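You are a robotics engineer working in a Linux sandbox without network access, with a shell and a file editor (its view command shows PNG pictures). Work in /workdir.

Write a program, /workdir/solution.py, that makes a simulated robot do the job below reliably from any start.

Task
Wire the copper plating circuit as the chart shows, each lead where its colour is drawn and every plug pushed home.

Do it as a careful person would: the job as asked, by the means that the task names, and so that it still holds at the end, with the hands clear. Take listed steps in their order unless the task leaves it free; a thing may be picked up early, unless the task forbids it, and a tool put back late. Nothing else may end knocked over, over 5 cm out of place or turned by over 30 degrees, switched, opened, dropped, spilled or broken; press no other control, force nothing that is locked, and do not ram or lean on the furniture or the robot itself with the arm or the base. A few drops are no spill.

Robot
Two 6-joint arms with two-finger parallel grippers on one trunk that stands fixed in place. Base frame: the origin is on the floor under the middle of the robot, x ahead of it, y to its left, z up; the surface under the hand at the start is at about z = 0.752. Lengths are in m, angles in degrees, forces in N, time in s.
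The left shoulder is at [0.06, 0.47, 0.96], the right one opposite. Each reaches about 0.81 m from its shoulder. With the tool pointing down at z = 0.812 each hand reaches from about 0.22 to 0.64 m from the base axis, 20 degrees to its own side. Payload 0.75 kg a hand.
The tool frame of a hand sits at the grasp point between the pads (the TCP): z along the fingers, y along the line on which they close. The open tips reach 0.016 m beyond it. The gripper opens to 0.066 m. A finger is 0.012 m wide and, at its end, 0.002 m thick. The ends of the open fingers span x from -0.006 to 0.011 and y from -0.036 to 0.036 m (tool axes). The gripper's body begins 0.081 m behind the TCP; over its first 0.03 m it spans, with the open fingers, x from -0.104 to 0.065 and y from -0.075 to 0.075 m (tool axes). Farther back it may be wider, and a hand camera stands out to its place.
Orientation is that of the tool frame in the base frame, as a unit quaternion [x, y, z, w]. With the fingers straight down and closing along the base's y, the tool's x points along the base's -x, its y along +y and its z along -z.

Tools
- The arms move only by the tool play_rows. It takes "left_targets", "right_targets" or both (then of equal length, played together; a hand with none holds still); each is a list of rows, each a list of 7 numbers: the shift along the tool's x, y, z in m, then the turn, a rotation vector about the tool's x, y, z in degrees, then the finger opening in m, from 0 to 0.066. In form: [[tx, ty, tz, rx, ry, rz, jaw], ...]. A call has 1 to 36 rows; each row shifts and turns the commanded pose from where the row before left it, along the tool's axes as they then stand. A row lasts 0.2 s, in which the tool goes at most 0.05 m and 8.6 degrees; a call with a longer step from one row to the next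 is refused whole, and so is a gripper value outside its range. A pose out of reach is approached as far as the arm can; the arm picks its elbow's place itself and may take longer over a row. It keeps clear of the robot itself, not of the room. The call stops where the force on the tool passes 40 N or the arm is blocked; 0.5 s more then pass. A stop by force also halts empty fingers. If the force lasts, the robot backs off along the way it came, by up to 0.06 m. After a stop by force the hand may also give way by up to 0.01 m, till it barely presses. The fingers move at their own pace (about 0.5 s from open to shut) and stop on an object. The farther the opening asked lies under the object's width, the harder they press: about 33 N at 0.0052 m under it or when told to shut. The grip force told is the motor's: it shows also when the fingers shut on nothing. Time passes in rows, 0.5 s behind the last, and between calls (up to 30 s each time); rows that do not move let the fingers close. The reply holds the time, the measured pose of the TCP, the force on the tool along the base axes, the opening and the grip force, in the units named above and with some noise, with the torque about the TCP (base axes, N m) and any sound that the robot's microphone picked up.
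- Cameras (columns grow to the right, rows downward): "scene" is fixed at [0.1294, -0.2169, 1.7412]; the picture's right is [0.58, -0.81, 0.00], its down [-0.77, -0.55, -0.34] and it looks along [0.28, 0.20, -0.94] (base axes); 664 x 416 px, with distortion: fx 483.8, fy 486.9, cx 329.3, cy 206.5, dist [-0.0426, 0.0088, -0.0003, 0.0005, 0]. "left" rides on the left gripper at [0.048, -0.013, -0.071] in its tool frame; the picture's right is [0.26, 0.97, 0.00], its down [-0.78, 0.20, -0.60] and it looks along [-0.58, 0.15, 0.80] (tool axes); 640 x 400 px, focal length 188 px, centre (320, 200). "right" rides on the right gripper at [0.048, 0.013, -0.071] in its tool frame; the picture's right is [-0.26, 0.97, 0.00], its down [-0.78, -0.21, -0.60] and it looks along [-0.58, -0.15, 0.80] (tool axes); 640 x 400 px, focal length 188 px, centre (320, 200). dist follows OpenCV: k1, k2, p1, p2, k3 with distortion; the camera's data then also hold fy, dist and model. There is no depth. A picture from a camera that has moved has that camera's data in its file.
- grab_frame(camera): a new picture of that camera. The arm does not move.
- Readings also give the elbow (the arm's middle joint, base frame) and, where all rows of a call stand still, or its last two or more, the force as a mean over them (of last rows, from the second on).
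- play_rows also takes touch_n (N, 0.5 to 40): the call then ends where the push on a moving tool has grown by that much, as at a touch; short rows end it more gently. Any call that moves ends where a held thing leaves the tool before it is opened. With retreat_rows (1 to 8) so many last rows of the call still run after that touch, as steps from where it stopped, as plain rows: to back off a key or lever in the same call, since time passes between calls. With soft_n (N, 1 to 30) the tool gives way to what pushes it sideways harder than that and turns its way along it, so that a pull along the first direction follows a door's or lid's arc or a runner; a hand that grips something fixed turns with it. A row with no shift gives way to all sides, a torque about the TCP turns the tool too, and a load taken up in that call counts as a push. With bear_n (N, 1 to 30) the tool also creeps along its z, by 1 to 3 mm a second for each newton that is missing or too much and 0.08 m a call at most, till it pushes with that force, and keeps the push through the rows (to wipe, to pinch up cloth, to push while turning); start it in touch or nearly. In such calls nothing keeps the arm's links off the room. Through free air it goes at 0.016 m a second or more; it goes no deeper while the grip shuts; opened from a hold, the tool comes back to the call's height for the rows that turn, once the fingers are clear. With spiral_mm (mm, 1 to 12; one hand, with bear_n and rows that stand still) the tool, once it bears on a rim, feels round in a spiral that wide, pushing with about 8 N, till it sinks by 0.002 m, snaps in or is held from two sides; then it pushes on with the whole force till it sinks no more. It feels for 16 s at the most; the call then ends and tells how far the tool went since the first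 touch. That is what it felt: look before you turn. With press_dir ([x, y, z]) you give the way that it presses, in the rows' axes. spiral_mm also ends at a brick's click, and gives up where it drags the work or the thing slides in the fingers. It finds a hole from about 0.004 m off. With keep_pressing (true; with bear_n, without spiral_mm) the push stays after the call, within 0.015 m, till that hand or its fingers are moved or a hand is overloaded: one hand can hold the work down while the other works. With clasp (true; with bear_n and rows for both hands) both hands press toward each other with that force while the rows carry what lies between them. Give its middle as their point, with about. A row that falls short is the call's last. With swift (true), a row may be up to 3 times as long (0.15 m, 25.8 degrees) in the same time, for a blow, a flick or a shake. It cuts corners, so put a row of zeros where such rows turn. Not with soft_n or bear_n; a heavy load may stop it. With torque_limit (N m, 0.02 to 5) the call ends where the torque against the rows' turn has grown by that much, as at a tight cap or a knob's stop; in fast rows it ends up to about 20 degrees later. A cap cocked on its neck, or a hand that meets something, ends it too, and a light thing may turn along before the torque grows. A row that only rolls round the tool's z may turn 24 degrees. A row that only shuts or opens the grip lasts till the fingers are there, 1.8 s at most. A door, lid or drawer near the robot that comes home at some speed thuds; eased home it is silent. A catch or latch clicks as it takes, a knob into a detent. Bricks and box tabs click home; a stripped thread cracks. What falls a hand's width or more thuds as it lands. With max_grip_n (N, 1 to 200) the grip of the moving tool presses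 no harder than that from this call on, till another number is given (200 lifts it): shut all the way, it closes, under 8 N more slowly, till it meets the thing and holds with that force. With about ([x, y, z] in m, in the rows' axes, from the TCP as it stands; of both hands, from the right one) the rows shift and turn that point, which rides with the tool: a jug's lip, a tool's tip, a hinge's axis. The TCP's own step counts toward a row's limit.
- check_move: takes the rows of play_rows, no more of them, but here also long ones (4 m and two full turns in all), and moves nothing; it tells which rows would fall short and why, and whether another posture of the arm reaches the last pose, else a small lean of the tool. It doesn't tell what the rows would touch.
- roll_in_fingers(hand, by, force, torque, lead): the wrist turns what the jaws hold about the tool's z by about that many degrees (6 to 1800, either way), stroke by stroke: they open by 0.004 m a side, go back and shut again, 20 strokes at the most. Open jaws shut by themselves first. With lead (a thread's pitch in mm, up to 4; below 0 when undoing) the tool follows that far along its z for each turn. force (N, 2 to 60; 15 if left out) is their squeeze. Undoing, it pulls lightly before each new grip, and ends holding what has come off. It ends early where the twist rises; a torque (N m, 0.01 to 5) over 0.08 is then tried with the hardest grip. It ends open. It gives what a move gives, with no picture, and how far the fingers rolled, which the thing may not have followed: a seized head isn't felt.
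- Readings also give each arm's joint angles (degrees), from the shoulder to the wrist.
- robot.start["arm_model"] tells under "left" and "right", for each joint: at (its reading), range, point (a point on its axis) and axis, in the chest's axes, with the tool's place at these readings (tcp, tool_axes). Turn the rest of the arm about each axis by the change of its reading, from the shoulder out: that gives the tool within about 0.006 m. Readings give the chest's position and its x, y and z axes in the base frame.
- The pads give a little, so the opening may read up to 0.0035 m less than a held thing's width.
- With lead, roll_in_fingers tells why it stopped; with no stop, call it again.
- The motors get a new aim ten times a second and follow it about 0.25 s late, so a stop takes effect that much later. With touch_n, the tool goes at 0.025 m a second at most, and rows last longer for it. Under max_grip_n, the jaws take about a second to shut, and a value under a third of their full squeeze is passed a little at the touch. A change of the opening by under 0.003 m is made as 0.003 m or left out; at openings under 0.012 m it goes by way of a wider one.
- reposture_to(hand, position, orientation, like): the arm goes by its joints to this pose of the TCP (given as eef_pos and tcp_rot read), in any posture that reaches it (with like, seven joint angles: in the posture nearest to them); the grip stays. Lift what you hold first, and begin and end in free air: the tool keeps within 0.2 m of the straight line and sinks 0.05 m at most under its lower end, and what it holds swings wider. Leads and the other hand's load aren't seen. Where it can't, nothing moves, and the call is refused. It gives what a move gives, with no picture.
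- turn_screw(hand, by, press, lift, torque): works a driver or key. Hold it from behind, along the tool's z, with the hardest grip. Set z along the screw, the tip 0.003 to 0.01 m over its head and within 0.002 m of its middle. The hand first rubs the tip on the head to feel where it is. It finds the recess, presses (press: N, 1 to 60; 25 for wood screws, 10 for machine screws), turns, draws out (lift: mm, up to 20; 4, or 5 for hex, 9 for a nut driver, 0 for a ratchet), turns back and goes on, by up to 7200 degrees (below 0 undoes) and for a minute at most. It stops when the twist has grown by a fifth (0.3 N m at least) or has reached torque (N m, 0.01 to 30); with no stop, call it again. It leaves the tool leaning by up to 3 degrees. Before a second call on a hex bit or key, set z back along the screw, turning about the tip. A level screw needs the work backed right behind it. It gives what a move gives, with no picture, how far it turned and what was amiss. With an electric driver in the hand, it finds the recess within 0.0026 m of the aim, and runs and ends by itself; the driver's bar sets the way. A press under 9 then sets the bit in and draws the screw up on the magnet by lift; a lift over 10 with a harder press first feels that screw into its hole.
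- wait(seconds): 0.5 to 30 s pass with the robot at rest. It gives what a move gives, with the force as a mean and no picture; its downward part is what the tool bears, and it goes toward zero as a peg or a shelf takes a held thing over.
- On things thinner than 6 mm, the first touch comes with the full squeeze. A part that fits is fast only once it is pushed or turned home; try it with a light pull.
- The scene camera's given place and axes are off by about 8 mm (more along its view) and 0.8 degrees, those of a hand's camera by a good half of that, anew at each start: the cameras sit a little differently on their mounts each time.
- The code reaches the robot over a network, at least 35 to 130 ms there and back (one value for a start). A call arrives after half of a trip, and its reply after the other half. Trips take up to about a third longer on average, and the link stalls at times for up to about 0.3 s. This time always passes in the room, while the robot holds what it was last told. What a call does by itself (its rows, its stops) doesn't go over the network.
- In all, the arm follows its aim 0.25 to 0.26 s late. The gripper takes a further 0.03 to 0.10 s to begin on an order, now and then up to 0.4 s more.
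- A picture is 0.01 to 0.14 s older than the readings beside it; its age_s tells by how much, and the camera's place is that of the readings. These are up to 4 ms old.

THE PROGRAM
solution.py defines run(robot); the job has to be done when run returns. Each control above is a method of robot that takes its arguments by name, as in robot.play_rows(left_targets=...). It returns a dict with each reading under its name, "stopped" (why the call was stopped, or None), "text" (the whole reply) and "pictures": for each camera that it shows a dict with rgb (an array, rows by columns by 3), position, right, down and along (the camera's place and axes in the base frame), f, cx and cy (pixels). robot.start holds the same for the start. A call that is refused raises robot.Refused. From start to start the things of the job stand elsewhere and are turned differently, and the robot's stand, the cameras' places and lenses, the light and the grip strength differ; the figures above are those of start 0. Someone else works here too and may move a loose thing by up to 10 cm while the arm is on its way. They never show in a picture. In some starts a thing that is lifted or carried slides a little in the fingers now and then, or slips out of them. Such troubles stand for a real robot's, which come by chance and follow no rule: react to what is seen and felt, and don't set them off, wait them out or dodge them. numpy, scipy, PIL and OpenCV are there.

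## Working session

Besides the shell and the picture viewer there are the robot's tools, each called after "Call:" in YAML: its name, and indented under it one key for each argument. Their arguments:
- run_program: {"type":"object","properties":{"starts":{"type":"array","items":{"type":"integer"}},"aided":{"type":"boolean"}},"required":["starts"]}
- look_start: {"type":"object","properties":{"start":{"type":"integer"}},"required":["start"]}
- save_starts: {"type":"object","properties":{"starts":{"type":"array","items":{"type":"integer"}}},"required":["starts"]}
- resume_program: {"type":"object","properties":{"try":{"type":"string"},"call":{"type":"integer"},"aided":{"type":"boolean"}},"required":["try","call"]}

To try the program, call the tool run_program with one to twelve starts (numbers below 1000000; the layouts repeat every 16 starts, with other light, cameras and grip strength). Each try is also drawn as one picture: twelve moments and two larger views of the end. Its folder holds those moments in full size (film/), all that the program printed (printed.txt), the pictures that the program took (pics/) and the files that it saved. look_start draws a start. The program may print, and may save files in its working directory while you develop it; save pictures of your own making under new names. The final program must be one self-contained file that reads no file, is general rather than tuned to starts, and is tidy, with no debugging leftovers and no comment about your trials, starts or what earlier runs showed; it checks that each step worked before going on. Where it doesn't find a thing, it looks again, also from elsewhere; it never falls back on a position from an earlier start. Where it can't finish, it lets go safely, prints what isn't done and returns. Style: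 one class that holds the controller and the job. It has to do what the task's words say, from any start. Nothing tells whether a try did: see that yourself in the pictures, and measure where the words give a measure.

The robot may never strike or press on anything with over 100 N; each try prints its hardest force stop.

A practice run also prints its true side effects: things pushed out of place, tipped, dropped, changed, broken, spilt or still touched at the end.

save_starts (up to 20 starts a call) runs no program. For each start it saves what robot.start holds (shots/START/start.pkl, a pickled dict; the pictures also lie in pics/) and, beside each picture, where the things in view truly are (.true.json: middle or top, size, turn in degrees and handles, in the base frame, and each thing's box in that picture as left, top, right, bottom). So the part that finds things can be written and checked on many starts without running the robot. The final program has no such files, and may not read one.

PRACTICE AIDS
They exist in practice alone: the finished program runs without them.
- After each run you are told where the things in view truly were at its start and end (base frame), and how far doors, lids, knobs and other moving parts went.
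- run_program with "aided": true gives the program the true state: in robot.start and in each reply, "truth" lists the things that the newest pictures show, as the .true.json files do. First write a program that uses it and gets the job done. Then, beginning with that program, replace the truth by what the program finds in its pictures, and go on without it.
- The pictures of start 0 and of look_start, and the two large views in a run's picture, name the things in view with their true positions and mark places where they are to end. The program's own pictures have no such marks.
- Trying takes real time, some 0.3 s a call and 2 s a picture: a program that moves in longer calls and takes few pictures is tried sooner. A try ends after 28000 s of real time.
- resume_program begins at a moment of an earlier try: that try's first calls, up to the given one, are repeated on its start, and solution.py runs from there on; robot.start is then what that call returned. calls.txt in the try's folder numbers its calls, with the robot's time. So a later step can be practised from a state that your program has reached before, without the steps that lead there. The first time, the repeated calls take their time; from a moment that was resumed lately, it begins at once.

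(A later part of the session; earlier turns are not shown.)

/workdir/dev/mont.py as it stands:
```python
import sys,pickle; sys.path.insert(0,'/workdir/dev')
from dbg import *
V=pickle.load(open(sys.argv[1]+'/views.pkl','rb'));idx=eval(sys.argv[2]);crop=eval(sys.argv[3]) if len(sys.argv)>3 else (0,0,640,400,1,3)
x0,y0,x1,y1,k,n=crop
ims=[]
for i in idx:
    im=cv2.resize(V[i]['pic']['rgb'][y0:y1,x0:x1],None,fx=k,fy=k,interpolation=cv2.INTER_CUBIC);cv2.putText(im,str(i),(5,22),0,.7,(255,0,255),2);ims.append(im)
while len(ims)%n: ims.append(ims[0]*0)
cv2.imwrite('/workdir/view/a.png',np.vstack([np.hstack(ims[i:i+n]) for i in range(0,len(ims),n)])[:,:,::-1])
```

```bash
cd /workdir; python3 dev/mont.py runs/053_start202 "[7,8,9,10,13,18]" "(160,0,480,260,1.6,3)"; awk '/CHECKPOINT red 78/,/CHECKPOINT yellow/' runs/053_start209/log.txt | grep -v "press" | cut -c1-200 | head -150
```

```text
CHECKPOINT red 78
#79 right 26 t 117.0 at [-101.4 -359.3  283.7] lag [-0.2  0.9 -0.1  0.6 -0.4 -0.4] F [5.4, 1.0, 2.0] w 0.0281 0.1   
#80 left 11 t 119.8 at [-21.9 258.5 170.4] lag [ 0.1 -0.7  0.5 -0.2 -0.2  0.2] F [-9.7, 6.8, -2.1] w 0.066 0.0   
#81 look 18 left True q 0.51 n 0 s 0.0 [0.  0.1 0.2] [ 0. -0. -0.]
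  * seen red [-53.4 237.5   6.2] yaw -27.8 pitch -0.1 q 0.66 sh 1.00 like 0.91 0 0.00
  * lean (81, 0)
#82 left 7 t 122.2 at [-35.1 227.4  88. ] lag [ 0.2 -0.6 -0.8 -0.3  0.6  0.1] F [2.2, -1.7, 1.6] w 0.0341 0.0   
#83 look 19 left True q 0.40 n 0 s 0.2 [-0.5 -0.1  0.3] [0. 0. 0.]
  * hover red [-52.2 236.8   5.9] yaw -28.1 pitch -0.1 q 0.75 sh 1.00 like 1.00 red [-52.2 236.8   6.2] yaw -28.1 pitch 0.1 q 0.75 sh 1.00 like 1.00
  * lean (81, 0)
#84 left 4 t 123.9 at [-34.8 226.3  42.4] lag [-0.  -0.7 -0.6 -0.3  0.5  0.2] F [1.8, -2.2, 1.9] w 0.0341 0.0   
#85 look 20 left True q 0.40 n 0 s 0.6 [ 0.1  1.  -0.7] [-0.  -0.  -0.1]
  * hover red [-51.3 237.3   6.2] yaw -28.1 pitch 0.0 q 0.72 sh 1.00 like 1.00 red [-51.4 237.3   6.4] yaw -28.2 pitch -0.1 q 0.73 sh 1.00 like 1.00
#86 left 4 t 125.6 at [-32.9 227.9  30.4] lag [-0.  -0.6 -0.7 -0.4  0.4  0.3] F [-0.2, -0.3, 1.8] w 0.023 0.2   
#87 left 2 t 126.6 at [-32.7 228.4  22.9] lag [ 0.1 -0.6 -0.6 -0.3  0.3  0.4] F [2.0, -0.6, 1.2] w 0.023 0.1   
#88 left 2 t 127.6 at [-35.3 228.8  15.6] lag [ 0.1 -0.6  0.1 -0.3  0.4  0.2] F [-5.3, 5.3, 1.6] w 0.023 0.1   
#89 look 21 left False None
  * hover red [-52.7 237.8   6.6] yaw -28.5 pitch -0.2 q 0.59 sh 1.00 like 0.92 red [-52.7 237.8   6.6] yaw -28.5 pitch -0.1 q 0.59 sh 1.00 like 0.92
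  * aside [0.]
#90 left 4 t 129.4 at [-35.1 228.4  15.4] lag [ 0.1 -0.4 -0.1 -0.3  0.4  0.1] F [-4.5, 4.7, 2.1] w 0.0122 23.8 {'max_grip_n': 200}  
  * expected red [16.4  0.  12.1] ang 80.4 lean 0.0 q 0.00
#91 left 4 t 130.8 at [-34.1 227.7  76.1] lag [ 0.1  2.  -0.1 -0.3  0.2  0.4] F [-0.2, 0.4, -3.2] w 0.0122 23.8   
#92 look 22 left True q 0.39 n 0 s 0.4 [-0.7 -0.1  0.1] [0.1 0.1 0.1]
  * held red [18.   0.3 12.2] ang 80.9 lean 0.5 q 0.59  0.59 0.58 
#93 left 10 t 134.2 at [-80.1 232.4  70. ] lag [ 0.2  1.5 -0.4 -0.1  0.4  0.5] F [6.8, -5.3, -2.8] w 0.0122 23.8   
#94 left 6 t 136.1 at [-79.8 231.2  17.1] lag [ 0.3 -0.8 -0.6 -0.5  0.3  0.4] F [2.7, -1.5, 1.9] w 0.0122 24.1   
#95 left 4 t 137.8 at [-80.9 231.   15.3] lag [ 0.2 -0.6 -0.5 -0.4  0.1  0.4] F [2.3, -1.2, 9.3] w 0.0197 2.1 {'max_grip_n': 200}  
#96 left 7 t 139.8 at [-75.5 232.5  15.3] lag [-0.2 -0.4 -0.1 -0.2  0.3 -0. ] F [-8.0, 4.4, 2.1] w 0.0221 0.1   
#97 look 23 left False None
  * hover red [-100.1  230.4    6.5] yaw 5.5 pitch 0.0 q 0.04 sh 0.96 like 0.10 red [-88.6 236.    5.6] yaw -23.6 pitch -0.3 q 0.68 sh 0.57 like 0.61
  * aside [5.7]
#98 left 4 t 141.6 at [-75.3 232.3  15.4] lag [-0.2 -0.4 -0.2 -0.3  0.3  0. ] F [-3.8, 2.5, 1.0] w 0.0125 23.9 {'max_grip_n': 200}  
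  * expected red [ 3.9  0.  15.3] ang 52.4 lean 0.0 q 0.00
#99 left 4 t 143.0 at [-72.9 231.9  75.7] lag [-0.1  2.  -0.8 -0.1 -0.   0.1] F [4.1, -4.1, -3.4] w 0.0125 23.9   
#100 look 24 left True q 0.38 n 0 s 0.2 [ 0.1 -0.2  0.3] [-0.   0.1  0. ]
  * held red [ 3.4  0.6 15.2] ang 54.0 lean 2.3 q 0.55  0.55 0.55 
#101 left 4 t 145.2 at [-88.6 230.5  68.5] lag [ 0.2  2.  -1.  -0.2  0.5  0.2] F [8.8, -5.5, -2.1] w 0.0125 23.7   
#102 left 6 t 147.0 at [-87.8 229.8  16.6] lag [ 0.1 -0.3 -0.4 -0.4  0.8  0.1] F [-5.7, 4.5, 2.6] w 0.0125 23.8   
#103 left 4 t 148.6 at [-87.9 229.4  16.3] lag [-0.1 -0.4 -0.4 -0.1  0.6 -0.2] F [-5.7, 4.7, 2.1] w 0.0214 0.0 {'max_grip_n': 200}  
#104 left 3 t 149.8 at [-75.3 232.   16.2] lag [-0.3 -0.5 -0.3 -0.4  0.4 -0.2] F [-8.0, 5.4, 3.1] w 0.0214 0.0   
#105 look 25 left False None
  * hover red [-99.7 228.1   6.4] yaw 9.4 pitch -0.0 q 0.02 sh 1.00 like 0.01
  * aside [2.2]
#106 left 4 t 151.6 at [-75.  231.8  17. ] lag [-0.2 -0.5 -0.4 -0.7  0.5  0.1] F [-3.7, 1.2, 6.6] w 0.0091 24.2 {'max_grip_n': 200}  
red lead: the fingers did not get the plug
#107 left 2 t 153.3 at [-74.7 229.3  20.7] lag [0. 0. 0. 0. 0. 0.] F [4.6, -1.9, -0.4] w 0.0 17.3  stopped in row 2 (left hand): the held thing left the tool; the commanded pose is now the measured on
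left arm: the left arm was stopped: stopped in row 2 (left hand): the held thing left the tool; the commanded pose is now the measured one
CHECKPOINT red 107
#108 left 9 t 155.7 at [-20.1 261.4 170.9] lag [-0.   1.5  0.7 -0.2 -0.2 -0. ] F [0.8, 0.2, -2.9] w 0.066 0.0   
#109 look 26 left True q 0.52 n 0 s 0.1 [-0.   0.   0.3] [-0. -0. -0.]
  * seen red [-71.8 244.    6.3] yaw -34.0 pitch 0.3 q 0.71 sh 1.00 like 0.98 0 0.00
  * lean (81, 0)
#110 left 8 t 158.3 at [-54.4 234.3  90.3] lag [ 0.3  1.2  0.3 -0.1 -0.  -0.2] F [7.4, -6.7, -1.9] w 0.0341 0.0   
#111 look 27 left True q 0.36 n 0 s 0.2 [-0.3 -0.5  0.1] [ 0.  -0.1 -0. ]
  * hover red [-71.  243.6   6. ] yaw -34.0 pitch 0.3 q 0.74 sh 1.00 like 1.00 red [-71.1 243.6   6. ] yaw -34.1 pitch -0.4 q 0.74 sh 1.00 like 1.00
  * lean (81, 0)
#112 left 4 t 160.1 at [-55.  232.4  44. ] lag [ 0.2 -1.1  0.1  0.1  0.1 -0.1] F [1.0, 0.1, 1.1] w 0.0341 0.1   
#113 look 28 left True q 0.40 n 0 s 1.4 [-0.1 -0.8 -1.5] [ 0.1 -0.1  0.1]
  * hover red [-72.4 244.2   6.3] yaw -34.3 pitch 0.2 q 0.72 sh 1.00 like 1.00 red [-72.5 244.3   6.6] yaw -34.3 pitch -0.2 q 0.72 sh 1.00 like 1.00
#114 left 4 t 161.8 at [-57.3 233.8  28.4] lag [ 0.1 -0.6 -0.4  0.   0.6  0.1] F [-2.2, 1.0, 1.6] w 0.023 0.1   
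#115 left 2 t 162.8 at [-54.4 231.1  34.6] lag [ 0.   1.2  0.  -0.   0.   0.1] F [6.4, -6.7, -2.3] w 0.023 0.1   
#116 left 3 t 164.0 at [-55.8 233.1  24.7] lag [-0.1 -0.9  0.5  0.1  0.3  0.2] F [-5.5, 5.1, 1.6] w 0.023 0.0   
#117 left 2 t 164.9 at [-55.2 232.5  17.6] lag [-0.1 -0.7  0.2  0.2  0.7  0.1] F [-4.3, 4.2, 2.5] w 0.023 0.0   
#118 look 29 left True q 0.33 n 0 s 0.3 [-0.5  0.4 -0.4] [-0.  -0.1 -0. ]
  * hover red [-71.1 243.9   6.4] yaw -34.4 pitch 0.1 q 0.58 sh 1.00 like 0.92 red [-71.2 243.9   6.5] yaw -34.5 pitch -0.2 q 0.58 sh 1.00 like 0.92
  * aside [0.]
#119 left 4 t 166.8 at [-54.2 231.4  17.3] lag [-0.1 -0.7  0.4  0.1  0.1 -0.1] F [-2.6, 2.7, 2.3] w 0.0122 23.5 {'max_grip_n': 200}  
  * expected red [18.7  0.  14.6] ang 80.8 lean 0.0 q 0.00
#120 left 4 t 168.2 at [-53.  230.6  78.4] lag [ 0.   1.9  0.  -0.   0.   0. ] F [-0.9, 0.6, -3.4] w 0.0122 23.9   
#121 look 30 left True q 0.36 n 0 s 0.2 [-0.4  0.6  0.3] [ 0. -0.  0.]
  * held red [18.5  0.2 14.3] ang 80.8 lean 0.1 q 0.60  0.60 0.61 
#122 left 11 t 171.9 at [-77.8 233.8  71.7] lag [ 0.   1.5 -0.6  0.3  0.6  0.2] F [5.7, -5.6, -2.6] w 0.0122 23.7   
#123 left 6 t 173.7 at [-78.4 233.3  19.5] lag [ 0.3 -1.  -0.5  0.   0.4  0.2] F [1.7, -1.7, 0.7] w 0.0122 24.2   
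#124 left 4 t 175.8 at [-81.1 233.8  16.3] lag [ 0.2 -0.7 -0.2 -0.1  0.2  0.2] F [-0.1, -0.1, 1.8] w 0.0218 0.1 {'max_grip_n': 200}  
#125 left 7 t 177.8 at [-74.7 233.7  15.7] lag [-0.2 -0.6  0.   0.2  0.1 -0.2] F [-7.4, 5.7, 2.1] w 0.0218 0.0   
#126 look 31 left False None
  * hover red [-103.5  230.3    6.5] yaw 6.2 pitch 0.0 q 0.09 sh 1.00 like 0.21 red [-87.9 236.9   5.5] yaw -20.4 pitch 0.0 q 0.68 sh 0.61 like 0.61
  * aside [5.5]
#127 left 4 t 179.6 at [-74.4 233.5  15.7] lag [-0.2 -0.5 -0.1  0.2  0.2 -0.1] F [-3.7, 2.8, 0.8] w 0.0125 24.1 {'max_grip_n': 200}  
  * expected red [ 3.9  0.  15.6] ang 53.0 lean 0.0 q 0.00
#128 left 4 t 181.0 at [-75.5 235.   74.7] lag [-0.1  1.7  0.4  0.2 -0.2  0.3] F [0.8, 0.1, -2.6] w 0.0125 24.2   
#129 look 32 left True q 0.40 n 0 s 0.1 [-0.1  0.2  0.2] [-0.   0.1 -0. ]
  * held red [ 5.2  0.2 16.8] ang 54.4 lean 1.5 q 0.58  0.58 0.57 
#130 left 4 t 183.3 at [-85.7 233.7  70. ] lag [ 0.4  1.4 -0.2  0.   0.5  0.5] F [7.7, -6.1, -2.8] w 0.0122 23.3   
#131 left 6 t 185.1 at [-84.6 229.2  17.3] lag [ 0.1 -0.6 -0.1 -0.   0.1  0.2] F [2.1, -1.2, 1.6] w 0.0122 23.8   
#132 left 4 t 186.7 at [-84.6 229.1  17.2] lag [ 0.1 -0.5 -0.3 -0.1  0.3  0.2] F [-5.2, 3.3, 2.3] w 0.0214 0.1 {'max_grip_n': 200}  
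#133 left 2 t 187.7 at [-75.1 233.   16.4] lag [-0.3 -1.   0.5 -0.2 -0.3  0.2] F [-8.3, 4.6, 2.5] w 0.0214 0.3   
#134 look 33 left False None
  * hover red [-100.1  230.     6.4] yaw 6.2 pitch -0.0 q 0.04 sh 1.00 like 0.09 red [-81.4 234.1   5.8] yaw -26.5 pitch -0.7 q 0.66 sh 0.54 like 0.65
  * aside [2.2]
#135 left 4 t 189.5 at [-74.3 232.9  17. ] lag [-0.2 -0.7 -0.  -0.3  0.2 -0.2] F [-7.1, 4.5, 3.7] w 0.0125 23.6 {'max_grip_n': 200}  
  * expected red [-1.5  0.  12.1] ang 52.7 lean 0.0 q 0.00
#136 left 4 t 190.9 at [-73.2 235.9  76.9] lag [ 0.1  2.  -0.2  0.2  0.5  0.4] F [-1.6, 0.4, -4.0] w 0.0125 23.9   
#137 look 34 left True q 0.39 n 0 s 0.1 [-0.3  0.2  0.1] [-0.   0.  -0.1]
  * held red [-1.  -0.1 12.3] ang 53.1 lean 0.7 q 0.06  0.06 0.08 
red lead: the plug is not to be seen in the fingers
#138 left 3 t 192.7 at [-71.6 235.5 109.1] lag [ 0.1  2.  -0.2  0.3  0.2 -0.2] F [-2.0, 1.3, -3.1] w 0.0122 23.6   
#139 left 4 t 194.2 at [-91.5 231.2  69.5] lag [ 0.2 -0.5 -1.   0.5  0.6 -0. ] F [2.9, -1.3, 2.1] w 0.0122 23.9   
#140 left 6 t 195.9 at [-94.8 230.7  19.6] lag [ 0.2 -0.7 -0.   0.2  0.7 -0.2] F [-2.5, 2.5, 2.0] w 0.0122 24.3   
#141 left 2 t 196.9 at [-95.1 231.   20.2] lag [ 0.   0.5 -0.   0.   0.3 -0.1] F [0.0, 0.7, -0.7] w 0.0122 24.0   
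#142 left 4 t 198.6 at [-94.6 231.   20.4] lag [ 0.   0.6 -0.2  0.1  0.4 -0. ] F [0.0, 0.1, -0.5] w 0.0283 0.0 {'max_grip_n': 200}  
#143 left 4 t 199.9 at [-72.5 234.8  60.2] lag [-0.1  1.7  0.1 -0.2  0.1 -0. ] F [-2.0, 0.3, -4.4] w 0.0283 0.0   
#144 left 4 t 201.3 at [-72.1 235.3 102.2] lag [-0.   1.6  0.4  0.1  0.  -0.2] F [-1.5, -0.7, -2.1] w 0.0283 0.2   
CHECKPOINT red 145
#146 left 8 t 204.4 at [-22.9 262.4 159. ] lag [-0.2 -0.1  1.5  0.1 -0.6 -0.1] F [-9.1, 4.7, -1.0] w 0.066 0.0   
#147 look 35 left True q 0.54 n 0 s 0.0 [-0.  -0.   0.1] [ 0. -0. -0.]
  * seen red [-83.5 227.6   6.2] yaw -25.5 pitch -0.3 q 0.74 sh 1.00 like 1.00 0 0.00
  * lean (81, 0)
#148 left 7 t 206.8 at [-66.6 221.8  79.2] lag [ 0.2  0.2 -0.2 -0.1  0.3  0.1] F [2.3, -1.7, 3.0] w 0.0341 0.1   
#149 look 36 left True q 0.34 n 0 s 0.2 [ 0.1 -0.1  0.2] [ 0.1  0.  -0. ]
  * hover red [-83.1 227.8   5.7] yaw -25.9 pitch -0.3 q 0.74 sh 1.00 like 1.00 red [-83.1 227.7   6. ] yaw -25.9 pitch 0.3 q 0.74 sh 1.00 like 1.00
  * lean (81, 0)
#150 left 3 t 208.3 at [-68.3 221.2  34. ] lag [ 0.1  0.2 -0.1  0.1  0.4 -0.1] F [0.7, -1.5, 2.3] w 0.0341 0.2   
#151 look 37 left True q 0.40 n 0 s 1.3 [ 0.1 -0.7 -1.5] [ 0.1 -0.   0. ]
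  * hover red [-84.2 228.    6.3] yaw -26.1 pitch 0.1 q 0.68 sh 1.00 like 1.00 red [-84.4 228.1   6.6] yaw -26.2 pitch -0.1 q 0.69 sh 1.00 like 1.00
#152 left 3 t 209.8 at [-66.7 219.3  31. ] lag [ 0.1  0.4 -0.4 -0.2  0.6 -0.3] F [1.7, -0.7, 1.4] w 0.023 0.1   
#153 left 2 t 210.8 at [-67.7 221.3  15.5] lag [ 0.1  0.2 -0.2  0.   0.3 -0.1] F [1.4, -1.4, 11.9] w 0.0228 0.1   
#154 left 2 t 211.8 at [-67.7 221.   15.8] lag [-0.   1.8  0.3  0.3  0.8 -0.2] F [-3.6, 2.7, 2.8] w 0.0228 0.1   
#155 look 38 left True q 0.26 n 0 s 0.0 [-0.2  0.  -0. ] [ 0. -0. -0.]
  * hover red [-83.6 228.    6.2] yaw -26.0 pitch 0.1 q 0.57 sh 1.00 like 0.96 red [-83.7 228.1   6.4] yaw -26.1 pitch 0.1 q 0.58 sh 1.00 like 0.96
  * aside [-1.]
#156 left 4 t 213.7 at [-66.7 219.4  15.9] lag [-0.1  1.7  0.3  0.2  0.2 -0.1] F [-1.7, 1.7, 0.2] w 0.0122 24.1 {'max_grip_n': 200}  
  * expected red [16.1 -0.  12.5] ang 80.3 lean -0.0 q 0.00
#157 left 3 t 214.9 at [-70.4 222.7  66.6] lag [ 0.   2.4  1.3 -0.1 -0.7 -0.1] F [0.2, 1.5, -2.6] w 0.0122 23.6   
#158 look 39 left True q 0.35 n 0 s 0.2 [-0.2  0.   0.3] [0.  0.1 0. ]
  * held red [16.5  0.6 12.1] ang 79.7 lean 1.1 q 0.62  0.62 0.61 
#159 left 9 t 218.2 at [-82.8 233.8  61.6] lag [-0.1  2.7 -0.4  0.1  0.2  0. ] F [5.8, -5.0, -2.2] w 0.0122 24.2   
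#160 left 5 t 219.8 at [-84.5 236.2  15.4] lag [ 0.  -0.7 -0.3 -0.   1.3  0.2] F [-2.2, 5.5, 22.6] w 0.0122 23.6   
#161 left 4 t 220.6 at [-84.8 238.   15.7] lag [0. 0. 0. 0. 0. 0.] F [-2.0, 3.7, 7.3] w 0.0199 0.0 {'max_grip_n': 200} stopped in row 1 (left hand): the force on the tool passed its limit at 40 N (the
red lead: the left arm was stopped: stopped in row 1 (left hand): the force on the tool passed its limit at 40 N (the readings are from after the stop); the commanded pose is now the measured one
#162 left 2 t 221.6 at [-84.4 236.7  16. ] lag [-0.1  0.6 -0.1 -0.1 -0.1  0.1] F [1.9, -2.3, 0.1] w 0.0204 0.0   ['stops so far: 1, the hardest at 40 N']
#163 left 4 t 223.2 at [-83.9 237.   15.9] lag [-0.1  0.5 -0.   0.1 -0.3  0.2] F [2.4, -1.7, -0.6] w 0.0276 0.1 {'max_grip_n': 200}  ['stops so far: 1, the hardest at 40 N']
#164 left 4 t 224.6 at [-76.4 237.4  61.7] lag [-0.   1.4  0.8 -0.4 -0.9  0.5] F [-0.9, 1.4, -2.3] w 0.0276 0.1   ['stops so far: 1, the hardest at 40 N']
#165 left 4 t 226.0 at [-74.6 237.8 104.8] lag [ 0.   1.3  1.  -0.1 -0.9 -0.2] F [-0.7, 0.2, -3.2] w 0.0276 0.0   ['stops so far: 1, the hardest at 40 N']
CHECKPOINT red 166
#167 left 10 t 229.5 at [-101.   361.   278.8] lag [-0.2  1.9 -0.3  0.1  0.1 -0.2] F [5.0, -4.3, 1.0] w 0.0276 0.1   ['stops so far: 1, the hardest at 40 N']
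#168 right 25 t 235.1 at [  6.8 -51.3 154.6] lag [-0.2 -0.5  0.1  1.2  0.1 -1. ] F [-3.2, -3.2, 2.5] w 0.0341 0.1   ['stops so far: 1, the hardest at 40 N']
#169 look 40 right True q 0.48 n 0 s 0.1 [-0.3  0.3 -0.2] [-0.   0.1  0. ]
  * standing red [ 47.4 -53.9  58.9] yaw 74.0 pitch -89.0 q 0.57 sh 1.00 like 0.00 gap 0.9
#170 right 4 t 237.0 at [ 15.7 -53.5 112. ] lag [ 0.1 -0.3  0.   0.8  0.1 -0.4] F [-3.8, -3.6, 2.0] w 0.0341 0.1   ['stops so far: 1, the hardest at 40 N']
#171 look 41 right True q 0.39 n 0 s 0.5 [-0.3  0.4  0.8] [ 0.1  0.1 -0.1]
  * standing red [ 47.5 -53.6  59. ] yaw 78.2 pitch -89.0 q 0.55 sh 1.00 like 0.00 gap 1.0
#172 right 5 t 239.0 at [ 39.2 -53.2  81.8] lag [ 0.1 -0.4  0.2  1.   0.  -0.6] F [-4.8, -3.9, 2.5] w 0.0341 0.2   ['stops so far: 1, the hardest at 40 N']
  * aside [-0.4]
#173 right 4 t 240.6 at [ 39.5 -52.9  81.4] lag [ 0.2 -0.3  0.1  1.   0.1 -0.6] F [-7.4, -6.5, 3.4] w 0.0132 23.6 {'max_grip_n': 200}  ['stops so far: 1, the hardest at 40 N']
  * expected red [12.7 -0.  20.7] ang 51.8 lean -0.0 q 0.00
#174 right 1 t 241.4 at [ 39.6 -52.8  81.4] lag [ 0.1  0.2  0.3  1.2 -0.1 -0.6] F [-8.3, -6.9, 2.0] w 0.0132 24.2   ['stops so far: 1, the hardest at 40 N']
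#175 right 1 t 242.3 at [ 39.6 -52.7  81.4] lag [ 0.1  0.7  0.4  1.8 -0.1 -0.9] F [-11.7, -8.6, -2.6] w 0.0132 24.3   ['stops so far: 1, the hardest at 40 N']
#176 right 1 t 243.1 at [ 40.2 -52.7  81.3] lag [ 0.1  1.3  0.5  1.9 -0.2 -0.6] F [-10.1, -7.0, -4.7] w 0.0132 24.2   ['stops so far: 1, the hardest at 40 N']
#177 right 1 t 243.9 at [ 40.3 -52.7  81.3] lag [ 0.1  1.8  0.6  2.  -0.3 -0.6] F [-12.0, -7.8, -6.6] w 0.0132 24.0   ['stops so far: 1, the hardest at 40 N']
```

View /workdir/view/a.png

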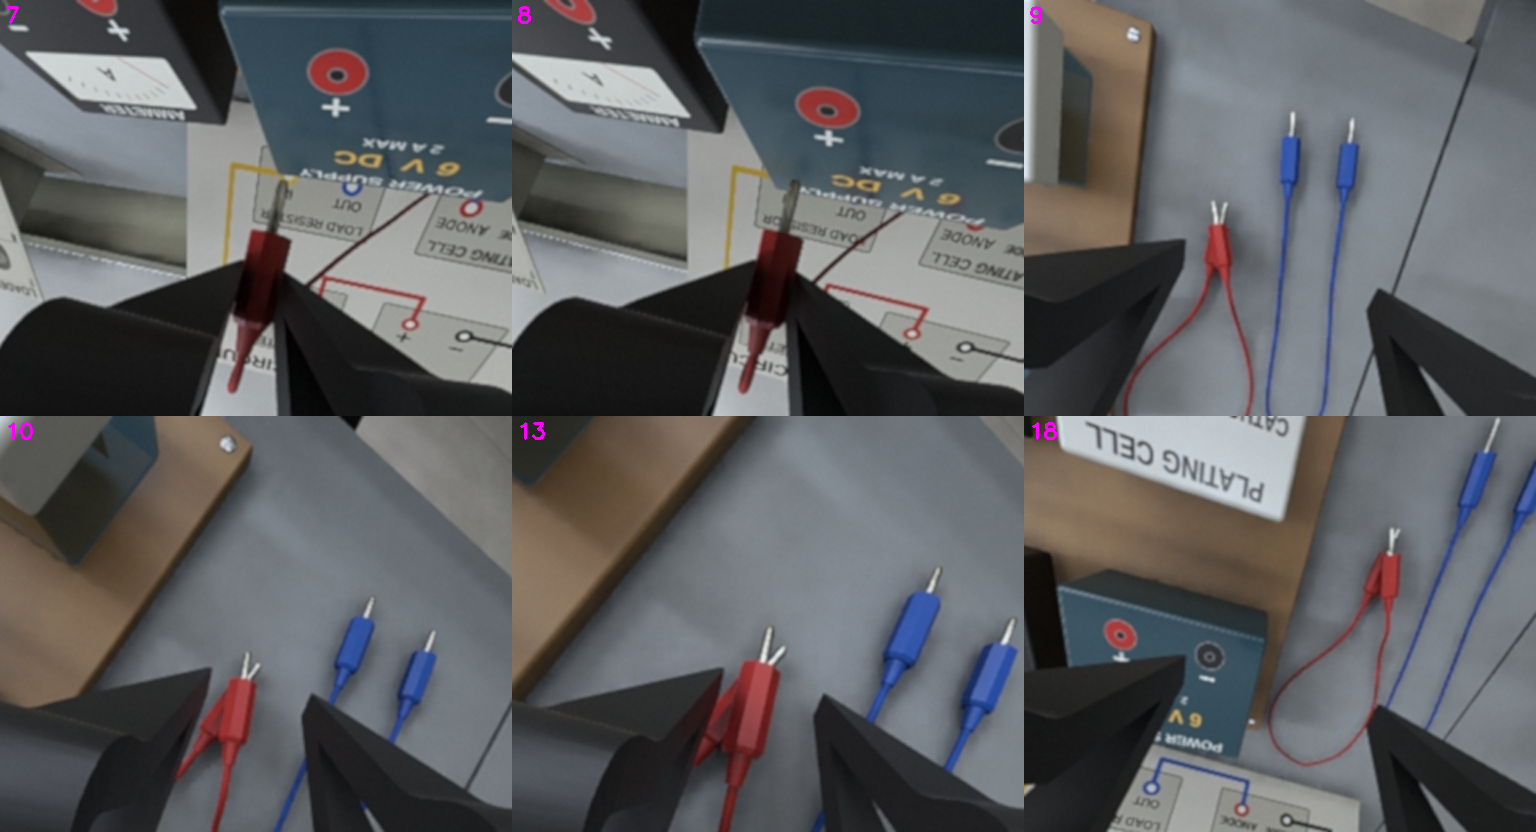

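```bash
cd /workdir; cat dev/head_res.py; echo ----; cat dev/head_t62.py | head -40; echo ----; grep -n "max_grip\|set_jaw(" dev/e_old.py dev/src_019/e_job.py dev/src_028/e_job.py dev/src_039/e_job.py | cut -c1-170; grep -n -A14 "def mend_grip\|def lay_down\|def regrasp" dev/e_old.py dev/src_019/e_job.py | cut -c1-170 | head -70
```

```text
import sys
sys.path.insert(0, '/workdir/dev')
from dbg import *
import re
def run(robot):
    for d in sorted(glob.glob('/workdir/runs/03[49]*/calls.txt'))[::-1]:
        d=d[:-10]
        for l in open(d+'/calls.txt'):
            w=l.split()
            if len(w)>1 and w[0].isdigit() and w[1]=='%.1f'%robot.start['clock'] and glob.glob(d+'/state_%s.pkl'%w[0]):
                m=re.search(r'CHECKPOINT (\w+) %s\n'%w[0],open(d+'/log.txt').read())
                def go(c):
                    lead=[l for l in c.leads if l.colour==m[1]][0]
                    def stop(*a): raise KeyError('done')
                    c.stand_in=stop;c.hang_out=stop
                    c.wire_lead(lead)
                return harness(robot,(d.split('/')[-1],int(w[0])),go)
----
import sys
sys.path.insert(0, '/workdir/dev')
from dbg import *
import job
def go(c):
    arm=midway(c,'019_start150',245);lead=arm.held.lead
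    keep=job.cord_at_pin;job.cord_at_pin=lambda *a:False
    c.stand_in(arm,'load out');c.push_in(arm,'load out')
    job.cord_at_pin=keep
    print('STATE',c.home,c.stuck,c.pushes)
    if 'load out' in c.home: c.home.discard('load out');c.stuck.add('load out');print('FORCED')
    for k in range(4):
        if 'load out' not in c.home: c.attempt(c.next_step,lead,'blue lead')
        print('STATE',c.home,c.stuck,c.pushes)
def run(robot):
    harness(robot,('019_start150',266),go)
----
dev/e_old.py:151:    def set_jaw(self, arm, width, force=200):
dev/e_old.py:153:        self.play(arm, [arm.command] * 4, max_grip_n=force)
dev/e_old.py:273:        self.set_jaw(arm, 0)
dev/e_old.py:308:        self.set_jaw(arm, 0, force=3)
dev/e_old.py:313:        self.set_jaw(arm, 0)
dev/e_old.py:451:        self.set_jaw(arm, RELEASE_JAW)
dev/src_019/e_job.py:158:    def set_jaw(self, arm, width, force=200):
dev/src_019/e_job.py:160:        self.play(arm, [arm.command] * 4, max_grip_n=force)
dev/src_019/e_job.py:319:        self.set_jaw(arm, 0)
dev/src_019/e_job.py:356:        self.set_jaw(arm, CLOSE_JAW - 2 * MM)
dev/src_019/e_job.py:520:        self.set_jaw(arm, RELEASE_JAW)
dev/src_028/e_job.py:160:    def set_jaw(self, arm, width, force=200):
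dev/src_028/e_job.py:162:        self.play(arm, [arm.command] * 4, max_grip_n=force)
dev/src_028/e_job.py:326:        self.set_jaw(arm, 0)
dev/src_028/e_job.py:365:        self.set_jaw(arm, CLOSE_JAW - 2 * MM)
dev/src_028/e_job.py:545:        self.set_jaw(arm, RELEASE_JAW)
dev/src_039/e_job.py:165:    def set_jaw(self, arm, width, force=200):
dev/src_039/e_job.py:167:        self.play(arm, [arm.command] * 4, max_grip_n=force)
dev/src_039/e_job.py:331:        self.set_jaw(arm, 0)
dev/src_039/e_job.py:370:        self.set_jaw(arm, CLOSE_JAW - 2 * MM)
dev/src_039/e_job.py:576:        self.set_jaw(arm, RELEASE_JAW)
dev/e_old.py:305:    def mend_grip(self, arm, frame):
dev/e_old.py-306-        """Rests the plug on the table and lets it pivot in a light grip while the hand leans to the best angle."""
dev/e_old.py-307-        self.lower(arm, frame)
dev/e_old.py-308-        self.set_jaw(arm, 0, force=3)
dev/e_old.py-309-        back = -apply(inv(arm.held.frame), GRIP_POINT)[0]
dev/e_old.py-310-        grip = grip_frame(BEST_ANGLE) @ pose(np.eye(3), [back - GRIP_BACK, 0, 0])
dev/e_old.py-311-        grasp = frame @ inv(grip)
dev/e_old.py-312-        self.move(arm, shifted(grasp, -MM * UP), rest=1)
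dev/e_old.py-313-        self.set_jaw(arm, 0)
dev/e_old.py-314-        arm.held.frame, arm.held.views = grip, []
dev/e_old.py-315-        self.move(arm, shifted(grasp, 0.06 * UP), rest=1)
dev/e_old.py-316-        self.measure_grip(arm)
dev/e_old.py-317-
dev/e_old.py-318-    def fetch(self, colour, names):
dev/e_old.py-319-        """Picks up a plug so that it can go into one of these sockets; gives the arm and the first such socket."""
--
dev/src_019/e_job.py:351:    def mend_grip(self, arm):
dev/src_019/e_job.py-352-        """Lays the plug down, leans the hand to the best angle with the fingers just clear of it, and takes it again."""
dev/src_019/e_job.py-353-        lead, frame = arm.held.lead, self.plan_rest(arm)
dev/src_019/e_job.py-354-        self.lower(arm, frame)
dev/src_019/e_job.py-355-        arm.held = None
dev/src_019/e_job.py-356-        self.set_jaw(arm, CLOSE_JAW - 2 * MM)
dev/src_019/e_job.py-357-        self.move(arm, grasp(frame, BEST_ANGLE), rest=1)
dev/src_019/e_job.py-358-        self.take(arm, lead, frame, BEST_ANGLE)
dev/src_019/e_job.py-359-
dev/src_019/e_job.py-360-    def suit_grip(self, arm, names):
dev/src_019/e_job.py-361-        """Mends the grip till it suits the first of these sockets, else another one; gives that socket."""
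dev/src_019/e_job.py-362-        for mends_left in (2, 1, 0):
dev/src_019/e_job.py-363-            grips = [arm.held.frame] + [pivoted(arm.held.frame, 3)] * (mends_left == 2)
dev/src_019/e_job.py-364-            for name in names[:1] if mends_left == 2 else names:
dev/src_019/e_job.py-365-                if (grip_angle(arm.held.frame) < MOST_ANGLE + 6 * (mends_left < 2)
```

```bash
cd /workdir; awk '/CHECKPOINT red 166/,/CHECKPOINT yellow/' runs/053_start209/log.txt | tail -42 | cut -c1-220; awk '/CHECKPOINT red 502/,/CHECKPOINT red 533/' runs/053_start209/log.txt | cut -c1-200 | head -24
```

```text
  * press [-0.3 -0.8 -1.1] [ 0.1 -0.1  0.1] lag [-0.2 -0.4 -1.1 -0.2  0.  -0.2] F [3.1, 1.6, 3.8] 0.0127
#201 right 1 t 284.2 at [ 39.2  51.5 121.6] lag [-0.2 -0.6 -1.3 -0.3 -0.  -0.3] F [4.7, 4.1, 5.4] w 0.0127 24.1   ['stops so far: 1, the hardest at 40 N']
  * press [-0.2 -0.6 -2.1] [ 0.1 -0.1  0.1] lag [-0.2 -0.6 -1.3 -0.3 -0.  -0.3] F [4.7, 4.1, 5.4] 0.0127
#202 right 1 t 285.0 at [ 39.2  51.3 120.8] lag [-0.3 -0.8 -1.1 -1.1 -0.2  0.6] F [4.6, 5.5, 7.0] w 0.0127 24.1   ['stops so far: 1, the hardest at 40 N']
  * press [-0.1 -0.6 -2.9] [ 0.4 -0.4  0.1] lag [-0.3 -0.8 -1.1 -1.1 -0.2  0.6] F [4.6, 5.5, 7.0] 0.0127
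#203 right 1 t 285.8 at [ 38.8  51.3 120.3] lag [-0.3 -1.  -1.2 -1.  -0.3  0.2] F [4.9, 3.4, 7.9] w 0.0127 23.6   ['stops so far: 1, the hardest at 40 N']
  * press [-0.7 -0.8 -3.5] [-0.  -0.1  0.3] lag [-0.3 -1.  -1.2 -1.  -0.3  0.2] F [4.9, 3.4, 7.9] 0.0127
#204 right 1 t 286.6 at [ 37.   50.5 116.9] lag [-0.  -0.9 -1.2 -1.   0.2  0.3] F [4.6, 3.1, 7.2] w 0.0127 24.1   ['stops so far: 1, the hardest at 40 N']
  * press [-3.2 -1.5 -6.9] [ 0.2  1.2 -0.3] lag [-0.  -0.9 -1.2 -1.   0.2  0.3] F [4.6, 3.1, 7.2] 0.0127
  * pecked [-3.2 -1.5 -6.9]
#205 right 1 t 287.4 at [ 36.6  50.9 116.2] lag [ 0.  -1.2 -1.5 -1.   0.2  0.3] F [5.9, 4.8, 10.2] w 0.0122 23.9   ['stops so far: 1, the hardest at 40 N']
  * press [-3.7 -1.1 -7.7] [-0.   0.1 -0. ] lag [ 0.  -1.2 -1.5 -1.   0.2  0.3] F [5.9, 4.8, 10.2] 0.0122
#206 right 1 t 288.2 at [ 36.6  50.9 116.1] lag [ 0.  -1.7 -1.6 -1.1  0.2  0. ] F [4.4, 5.0, 12.5] w 0.0122 24.2   ['stops so far: 1, the hardest at 40 N']
  * press [-3.7 -1.1 -7.8] [-0.1  0.1  0.1] lag [ 0.  -1.7 -1.6 -1.1  0.2  0. ] F [4.4, 5.0, 12.5] 0.0122
#207 right 1 t 289.0 at [ 37.1  50.8 115.4] lag [ 0.2 -1.9 -1.7 -1.8  0.3 -0. ] F [3.4, 3.7, 17.6] w 0.0122 24.1   ['stops so far: 1, the hardest at 40 N']
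  * press [-3.7 -1.  -8.5] [0.1 0.8 0.4] lag [ 0.2 -1.9 -1.7 -1.8  0.3 -0. ] F [3.4, 3.7, 17.6] 0.0122
#208 right 1 t 289.8 at [ 36.9  50.4 114.9] lag [-0.1 -2.  -2.  -0.3 -0.2 -0.6] F [4.3, 5.4, 13.4] w 0.0125 23.6   ['stops so far: 1, the hardest at 40 N']
  * press [-3.3 -0.6 -9. ] [ 1.4 -0.1 -0.3] lag [-0.1 -2.  -2.  -0.3 -0.2 -0.6] F [4.3, 5.4, 13.4] 0.0125
#209 right 1 t 290.6 at [ 36.7  50.5 114.5] lag [-0.1 -2.7 -1.3 -1.7 -0.8  0.5] F [2.4, 0.7, 17.0] w 0.0125 23.7   ['stops so far: 1, the hardest at 40 N']
  * press [-3.3 -1.3 -9.4] [ 0.2 -0.4  0.4] lag [-0.1 -2.7 -1.3 -1.7 -0.8  0.5] F [2.4, 0.7, 17.0] 0.0125
#210 right 1 t 291.4 at [ 37.6  51.3 114.4] lag [ 0.  -2.9 -1.4 -2.  -0.6  0.3] F [2.6, -0.5, 17.6] w 0.0125 24.5   ['stops so far: 1, the hardest at 40 N']
  * press [-3.3 -1.6 -9.6] [-1.4  1.   0.3] lag [ 0.  -2.9 -1.4 -2.  -0.6  0.3] F [2.6, -0.5, 17.6] 0.0125
#211 right 1 t 292.2 at [ 37.3  51.2 113.9] lag [-0.1 -2.8 -2.6 -0.5 -0.2 -1.1] F [5.0, 4.4, 19.8] w 0.0125 23.3   ['stops so far: 1, the hardest at 40 N']
  * press [-2.6 -1.2 -9.9] [-0.5 -0.5 -0.5] lag [-0.1 -2.8 -2.6 -0.5 -0.2 -1.1] F [5.0, 4.4, 19.8] 0.0125
#212 right 1 t 293.0 at [ 37.4  51.2 113.7] lag [ 0.3 -2.3 -3.4 -1.4  1.2 -0.9] F [4.8, 9.2, 24.9] w 0.0125 23.9   ['stops so far: 1, the hardest at 40 N']
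  * press [ -2.2  -1.  -10.1] [-0.3 -1.  -0.4] lag [ 0.3 -2.3 -3.4 -1.4  1.2 -0.9] F [4.8, 9.2, 24.9] 0.0125
#213 right 1 t 293.8 at [ 38.5  50.  111.3] lag [ 0.2 -2.  -2.6 -2.5  0.3  0. ] F [9.3, 11.8, 18.3] w 0.0125 24.4   ['stops so far: 1, the hardest at 40 N']
  * press [ -2.5  -1.2 -12.7] [1.  1.1 0.5] lag [ 0.2 -2.  -2.6 -2.5  0.3  0. ] F [9.3, 11.8, 18.3] 0.0125
#214 right 1 t 294.6 at [ 37.7  50.1 109.9] lag [-0.3 -2.8 -2.8 -1.4 -0.7 -0.2] F [10.7, 10.1, 17.5] w 0.0125 23.9   ['stops so far: 1, the hardest at 40 N']
  * press [ -2.1  -1.  -13.9] [ 1.2 -0.6 -0.1] lag [-0.3 -2.8 -2.8 -1.4 -0.7 -0.2] F [10.7, 10.1, 17.5] 0.0125
#215 right 1 t 295.4 at [ 37.3  50.4 110. ] lag [-0.3 -3.6 -1.9 -3.2 -1.2  1. ] F [14.2, 10.3, 18.3] w 0.0125 24.3   ['stops so far: 1, the hardest at 40 N']
  * press [ -2.5  -2.1 -13.8] [-0.9 -0.8  0.6] lag [-0.3 -3.6 -1.9 -3.2 -1.2  1. ] F [14.2, 10.3, 18.3] 0.0125
#216 right 1 t 296.2 at [ 37.5  50.4 109.8] lag [-0.2 -4.1 -1.9 -3.9 -1.   1. ] F [13.2, 7.7, 23.6] w 0.0125 24.5   ['stops so far: 1, the hardest at 40 N']
  * press [ -3.7  -2.5 -14.2] [-1.4  1.3  0.3] lag [-0.2 -4.1 -1.9 -3.9 -1.   1. ] F [13.2, 7.7, 23.6] 0.0125
#217 right 1 t 297.1 at [ 37.   50.1 109. ] lag [-0.2 -3.8 -3.  -2.3 -0.4 -0.2] F [16.4, 16.7, 20.9] w 0.0125 24.3   ['stops so far: 1, the hardest at 40 N']
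  * press [ -2.4  -1.6 -14.7] [ 0.4 -1.2 -0.8] lag [-0.2 -3.8 -3.  -2.3 -0.4 -0.2] F [16.4, 16.7, 20.9] 0.0125
#219 right 1 t 298.8 at [ 36.7  50.6 106.1] lag [ 0.  -0.   0.1 -0.1 -0.2 -0. ] F [-0.1, 0.6, 6.2] w 0.0122 24.1   ['stops so far: 1, the hardest at 40 N']
red lead: the right arm was stopped: it met something
#220 right 2 t 299.8 at [ 36.8  50.7 106. ] lag [ 0.   0.6 -0.1  0.1  0.2 -0.2] F [1.4, 0.3, 3.8] w 0.0122 23.9   ['stops so far: 1, the hardest at 40 N']
#221 right 4 t 301.8 at [ 36.8  50.8 106. ] lag [ 0.   0.6 -0.2  0.1  0.2 -0.2] F [0.2, 0.6, -0.6] w 0.0283 0.1 {'max_grip_n': 200}  ['stops so far: 1, the hardest at 40 N']
#222 right 4 t 303.2 at [  5.3  48.2 123.3] lag [-0.1  2.7  0.   0.3 -0.4 -0.1] F [2.5, 4.1, -2.7] w 0.0283 0.1   ['stops so far: 1, the hardest at 40 N']
CHECKPOINT yellow 222
CHECKPOINT red 502
#503 left 14 t 683.6 at [-20.  260.8 160.3] lag [-0.1  0.1  0.9  0.2 -0.8 -0. ] F [-6.1, 3.2, -0.2] w 0.066 0.0   ['stops so far: 1, the hardest at 40 N']
#504 look 105 left True q 0.49 n 0 s 0.1 [-0.2 -0.3  0.1] [ 0. -0.  0.]
#505 left 7 t 685.9 at [ 27.4 299.6 159.4] lag [-0.3  0.2  0.  -0.2  0.  -0.4] F [2.6, -2.1, 2.8] w 0.066 0.0   ['stops so far: 1, the hardest at 40 N']
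#506 look 106 left True q 0.44 n 0 s 0.1 [-0.2 -0.3  0.1] [ 0. -0. -0.]
#507 left 11 t 689.0 at [-101.6  340.6  143.7] lag [ 0.   0.1 -0.2  0.3  0.1 -0.4] F [1.3, -0.8, 1.1] w 0.066 0.1   ['stops so far: 1, the hardest at 40 N']
#508 look 107 left True q 0.46 n 0 s 0.1 [ 0.1 -0.3 -0.3] [ 0. -0.  0.]
#509 left 16 t 693.0 at [-91.  130.4 207.7] lag [ 0.   0.8 -0.  -0.   0.4 -0.1] F [-6.0, 8.4, -2.1] w 0.066 0.1   ['stops so far: 1, the hardest at 40 N']
#510 look 108 left True q 0.45 n 0 s 1.0 [ 0.7  0.2 -1.4] [0.  0.1 0. ]
#511 left 5 t 695.0 at [-21.2 180.5 208.6] lag [-0.3  2.5  0.5 -0.  -0.1 -0.1] F [8.4, -8.7, 0.6] w 0.066 0.0   ['stops so far: 1, the hardest at 40 N']
#512 look 109 left True q 0.46 n 0 s 0.3 [ 0.7  0.3 -0. ] [0. 0. 0.]
#513 left 9 t 697.8 at [-140.6  110.   188.6] lag [ 0.1  0.5  0.6  0.3 -0.3  0.3] F [-6.9, 10.9, -1.2] w 0.066 0.0   ['stops so far: 1, the hardest at 40 N']
#514 look 110 left True q 0.52 n 0 s 0.9 [ 1. -0. -1.] [-0.   0.1  0. ]
  * seen red [52.  50.  90.5] yaw -10.7 pitch -0.1 q 0.58 sh 1.00 like 0.77 0 1.00
#515 left 13 t 701.4 at [-101.   360.4  276.8] lag [-0.3  1.9  0.1 -0.  -0.1 -0.3] F [5.9, -4.1, 2.5] w 0.066 0.0   ['stops so far: 1, the hardest at 40 N']
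  * lean (85, -24)
#516 right 19 t 705.8 at [ 71.5  41.1 160. ] lag [-0.2  2.7 -3.6 -0.3  2.   0.5] F [-9.2, -6.3, -1.0] w 0.0341 0.1   ['stops so far: 1, the hardest at 40 N']
#517 look 111 right True q 0.41 n 0 s 0.9 [ 0.8  0.5 -0.3] [-0.1 -0.1  0.1]
  * hover red [51.5 48.7 90.5] yaw -6.0 pitch -0.1 q 0.04 sh 1.00 like -0.01
red lead: the plug is not where it was
CHECKPOINT red 517
#518 right 21 t 711.0 at [-105.2 -361.6  278.9] lag [-0.1  1.3  0.3  0.3  0.1  0. ] F [4.8, 0.4, 1.9] w 0.0341 0.1   ['stops so far: 1, the hardest at 40 N']
#519 left 11 t 713.8 at [-20.5 260.5 157.8] lag [-0.1  0.5  0.8  0.2 -0.7  0.1] F [-9.0, 6.3, -1.0] w 0.066 0.1   ['stops so far: 1, the hardest at 40 N']
#520 look 112 left True q 0.49 n 0 s 0.1 [-0.2 -0.1  0.3] [-0.  0. -0.]
```

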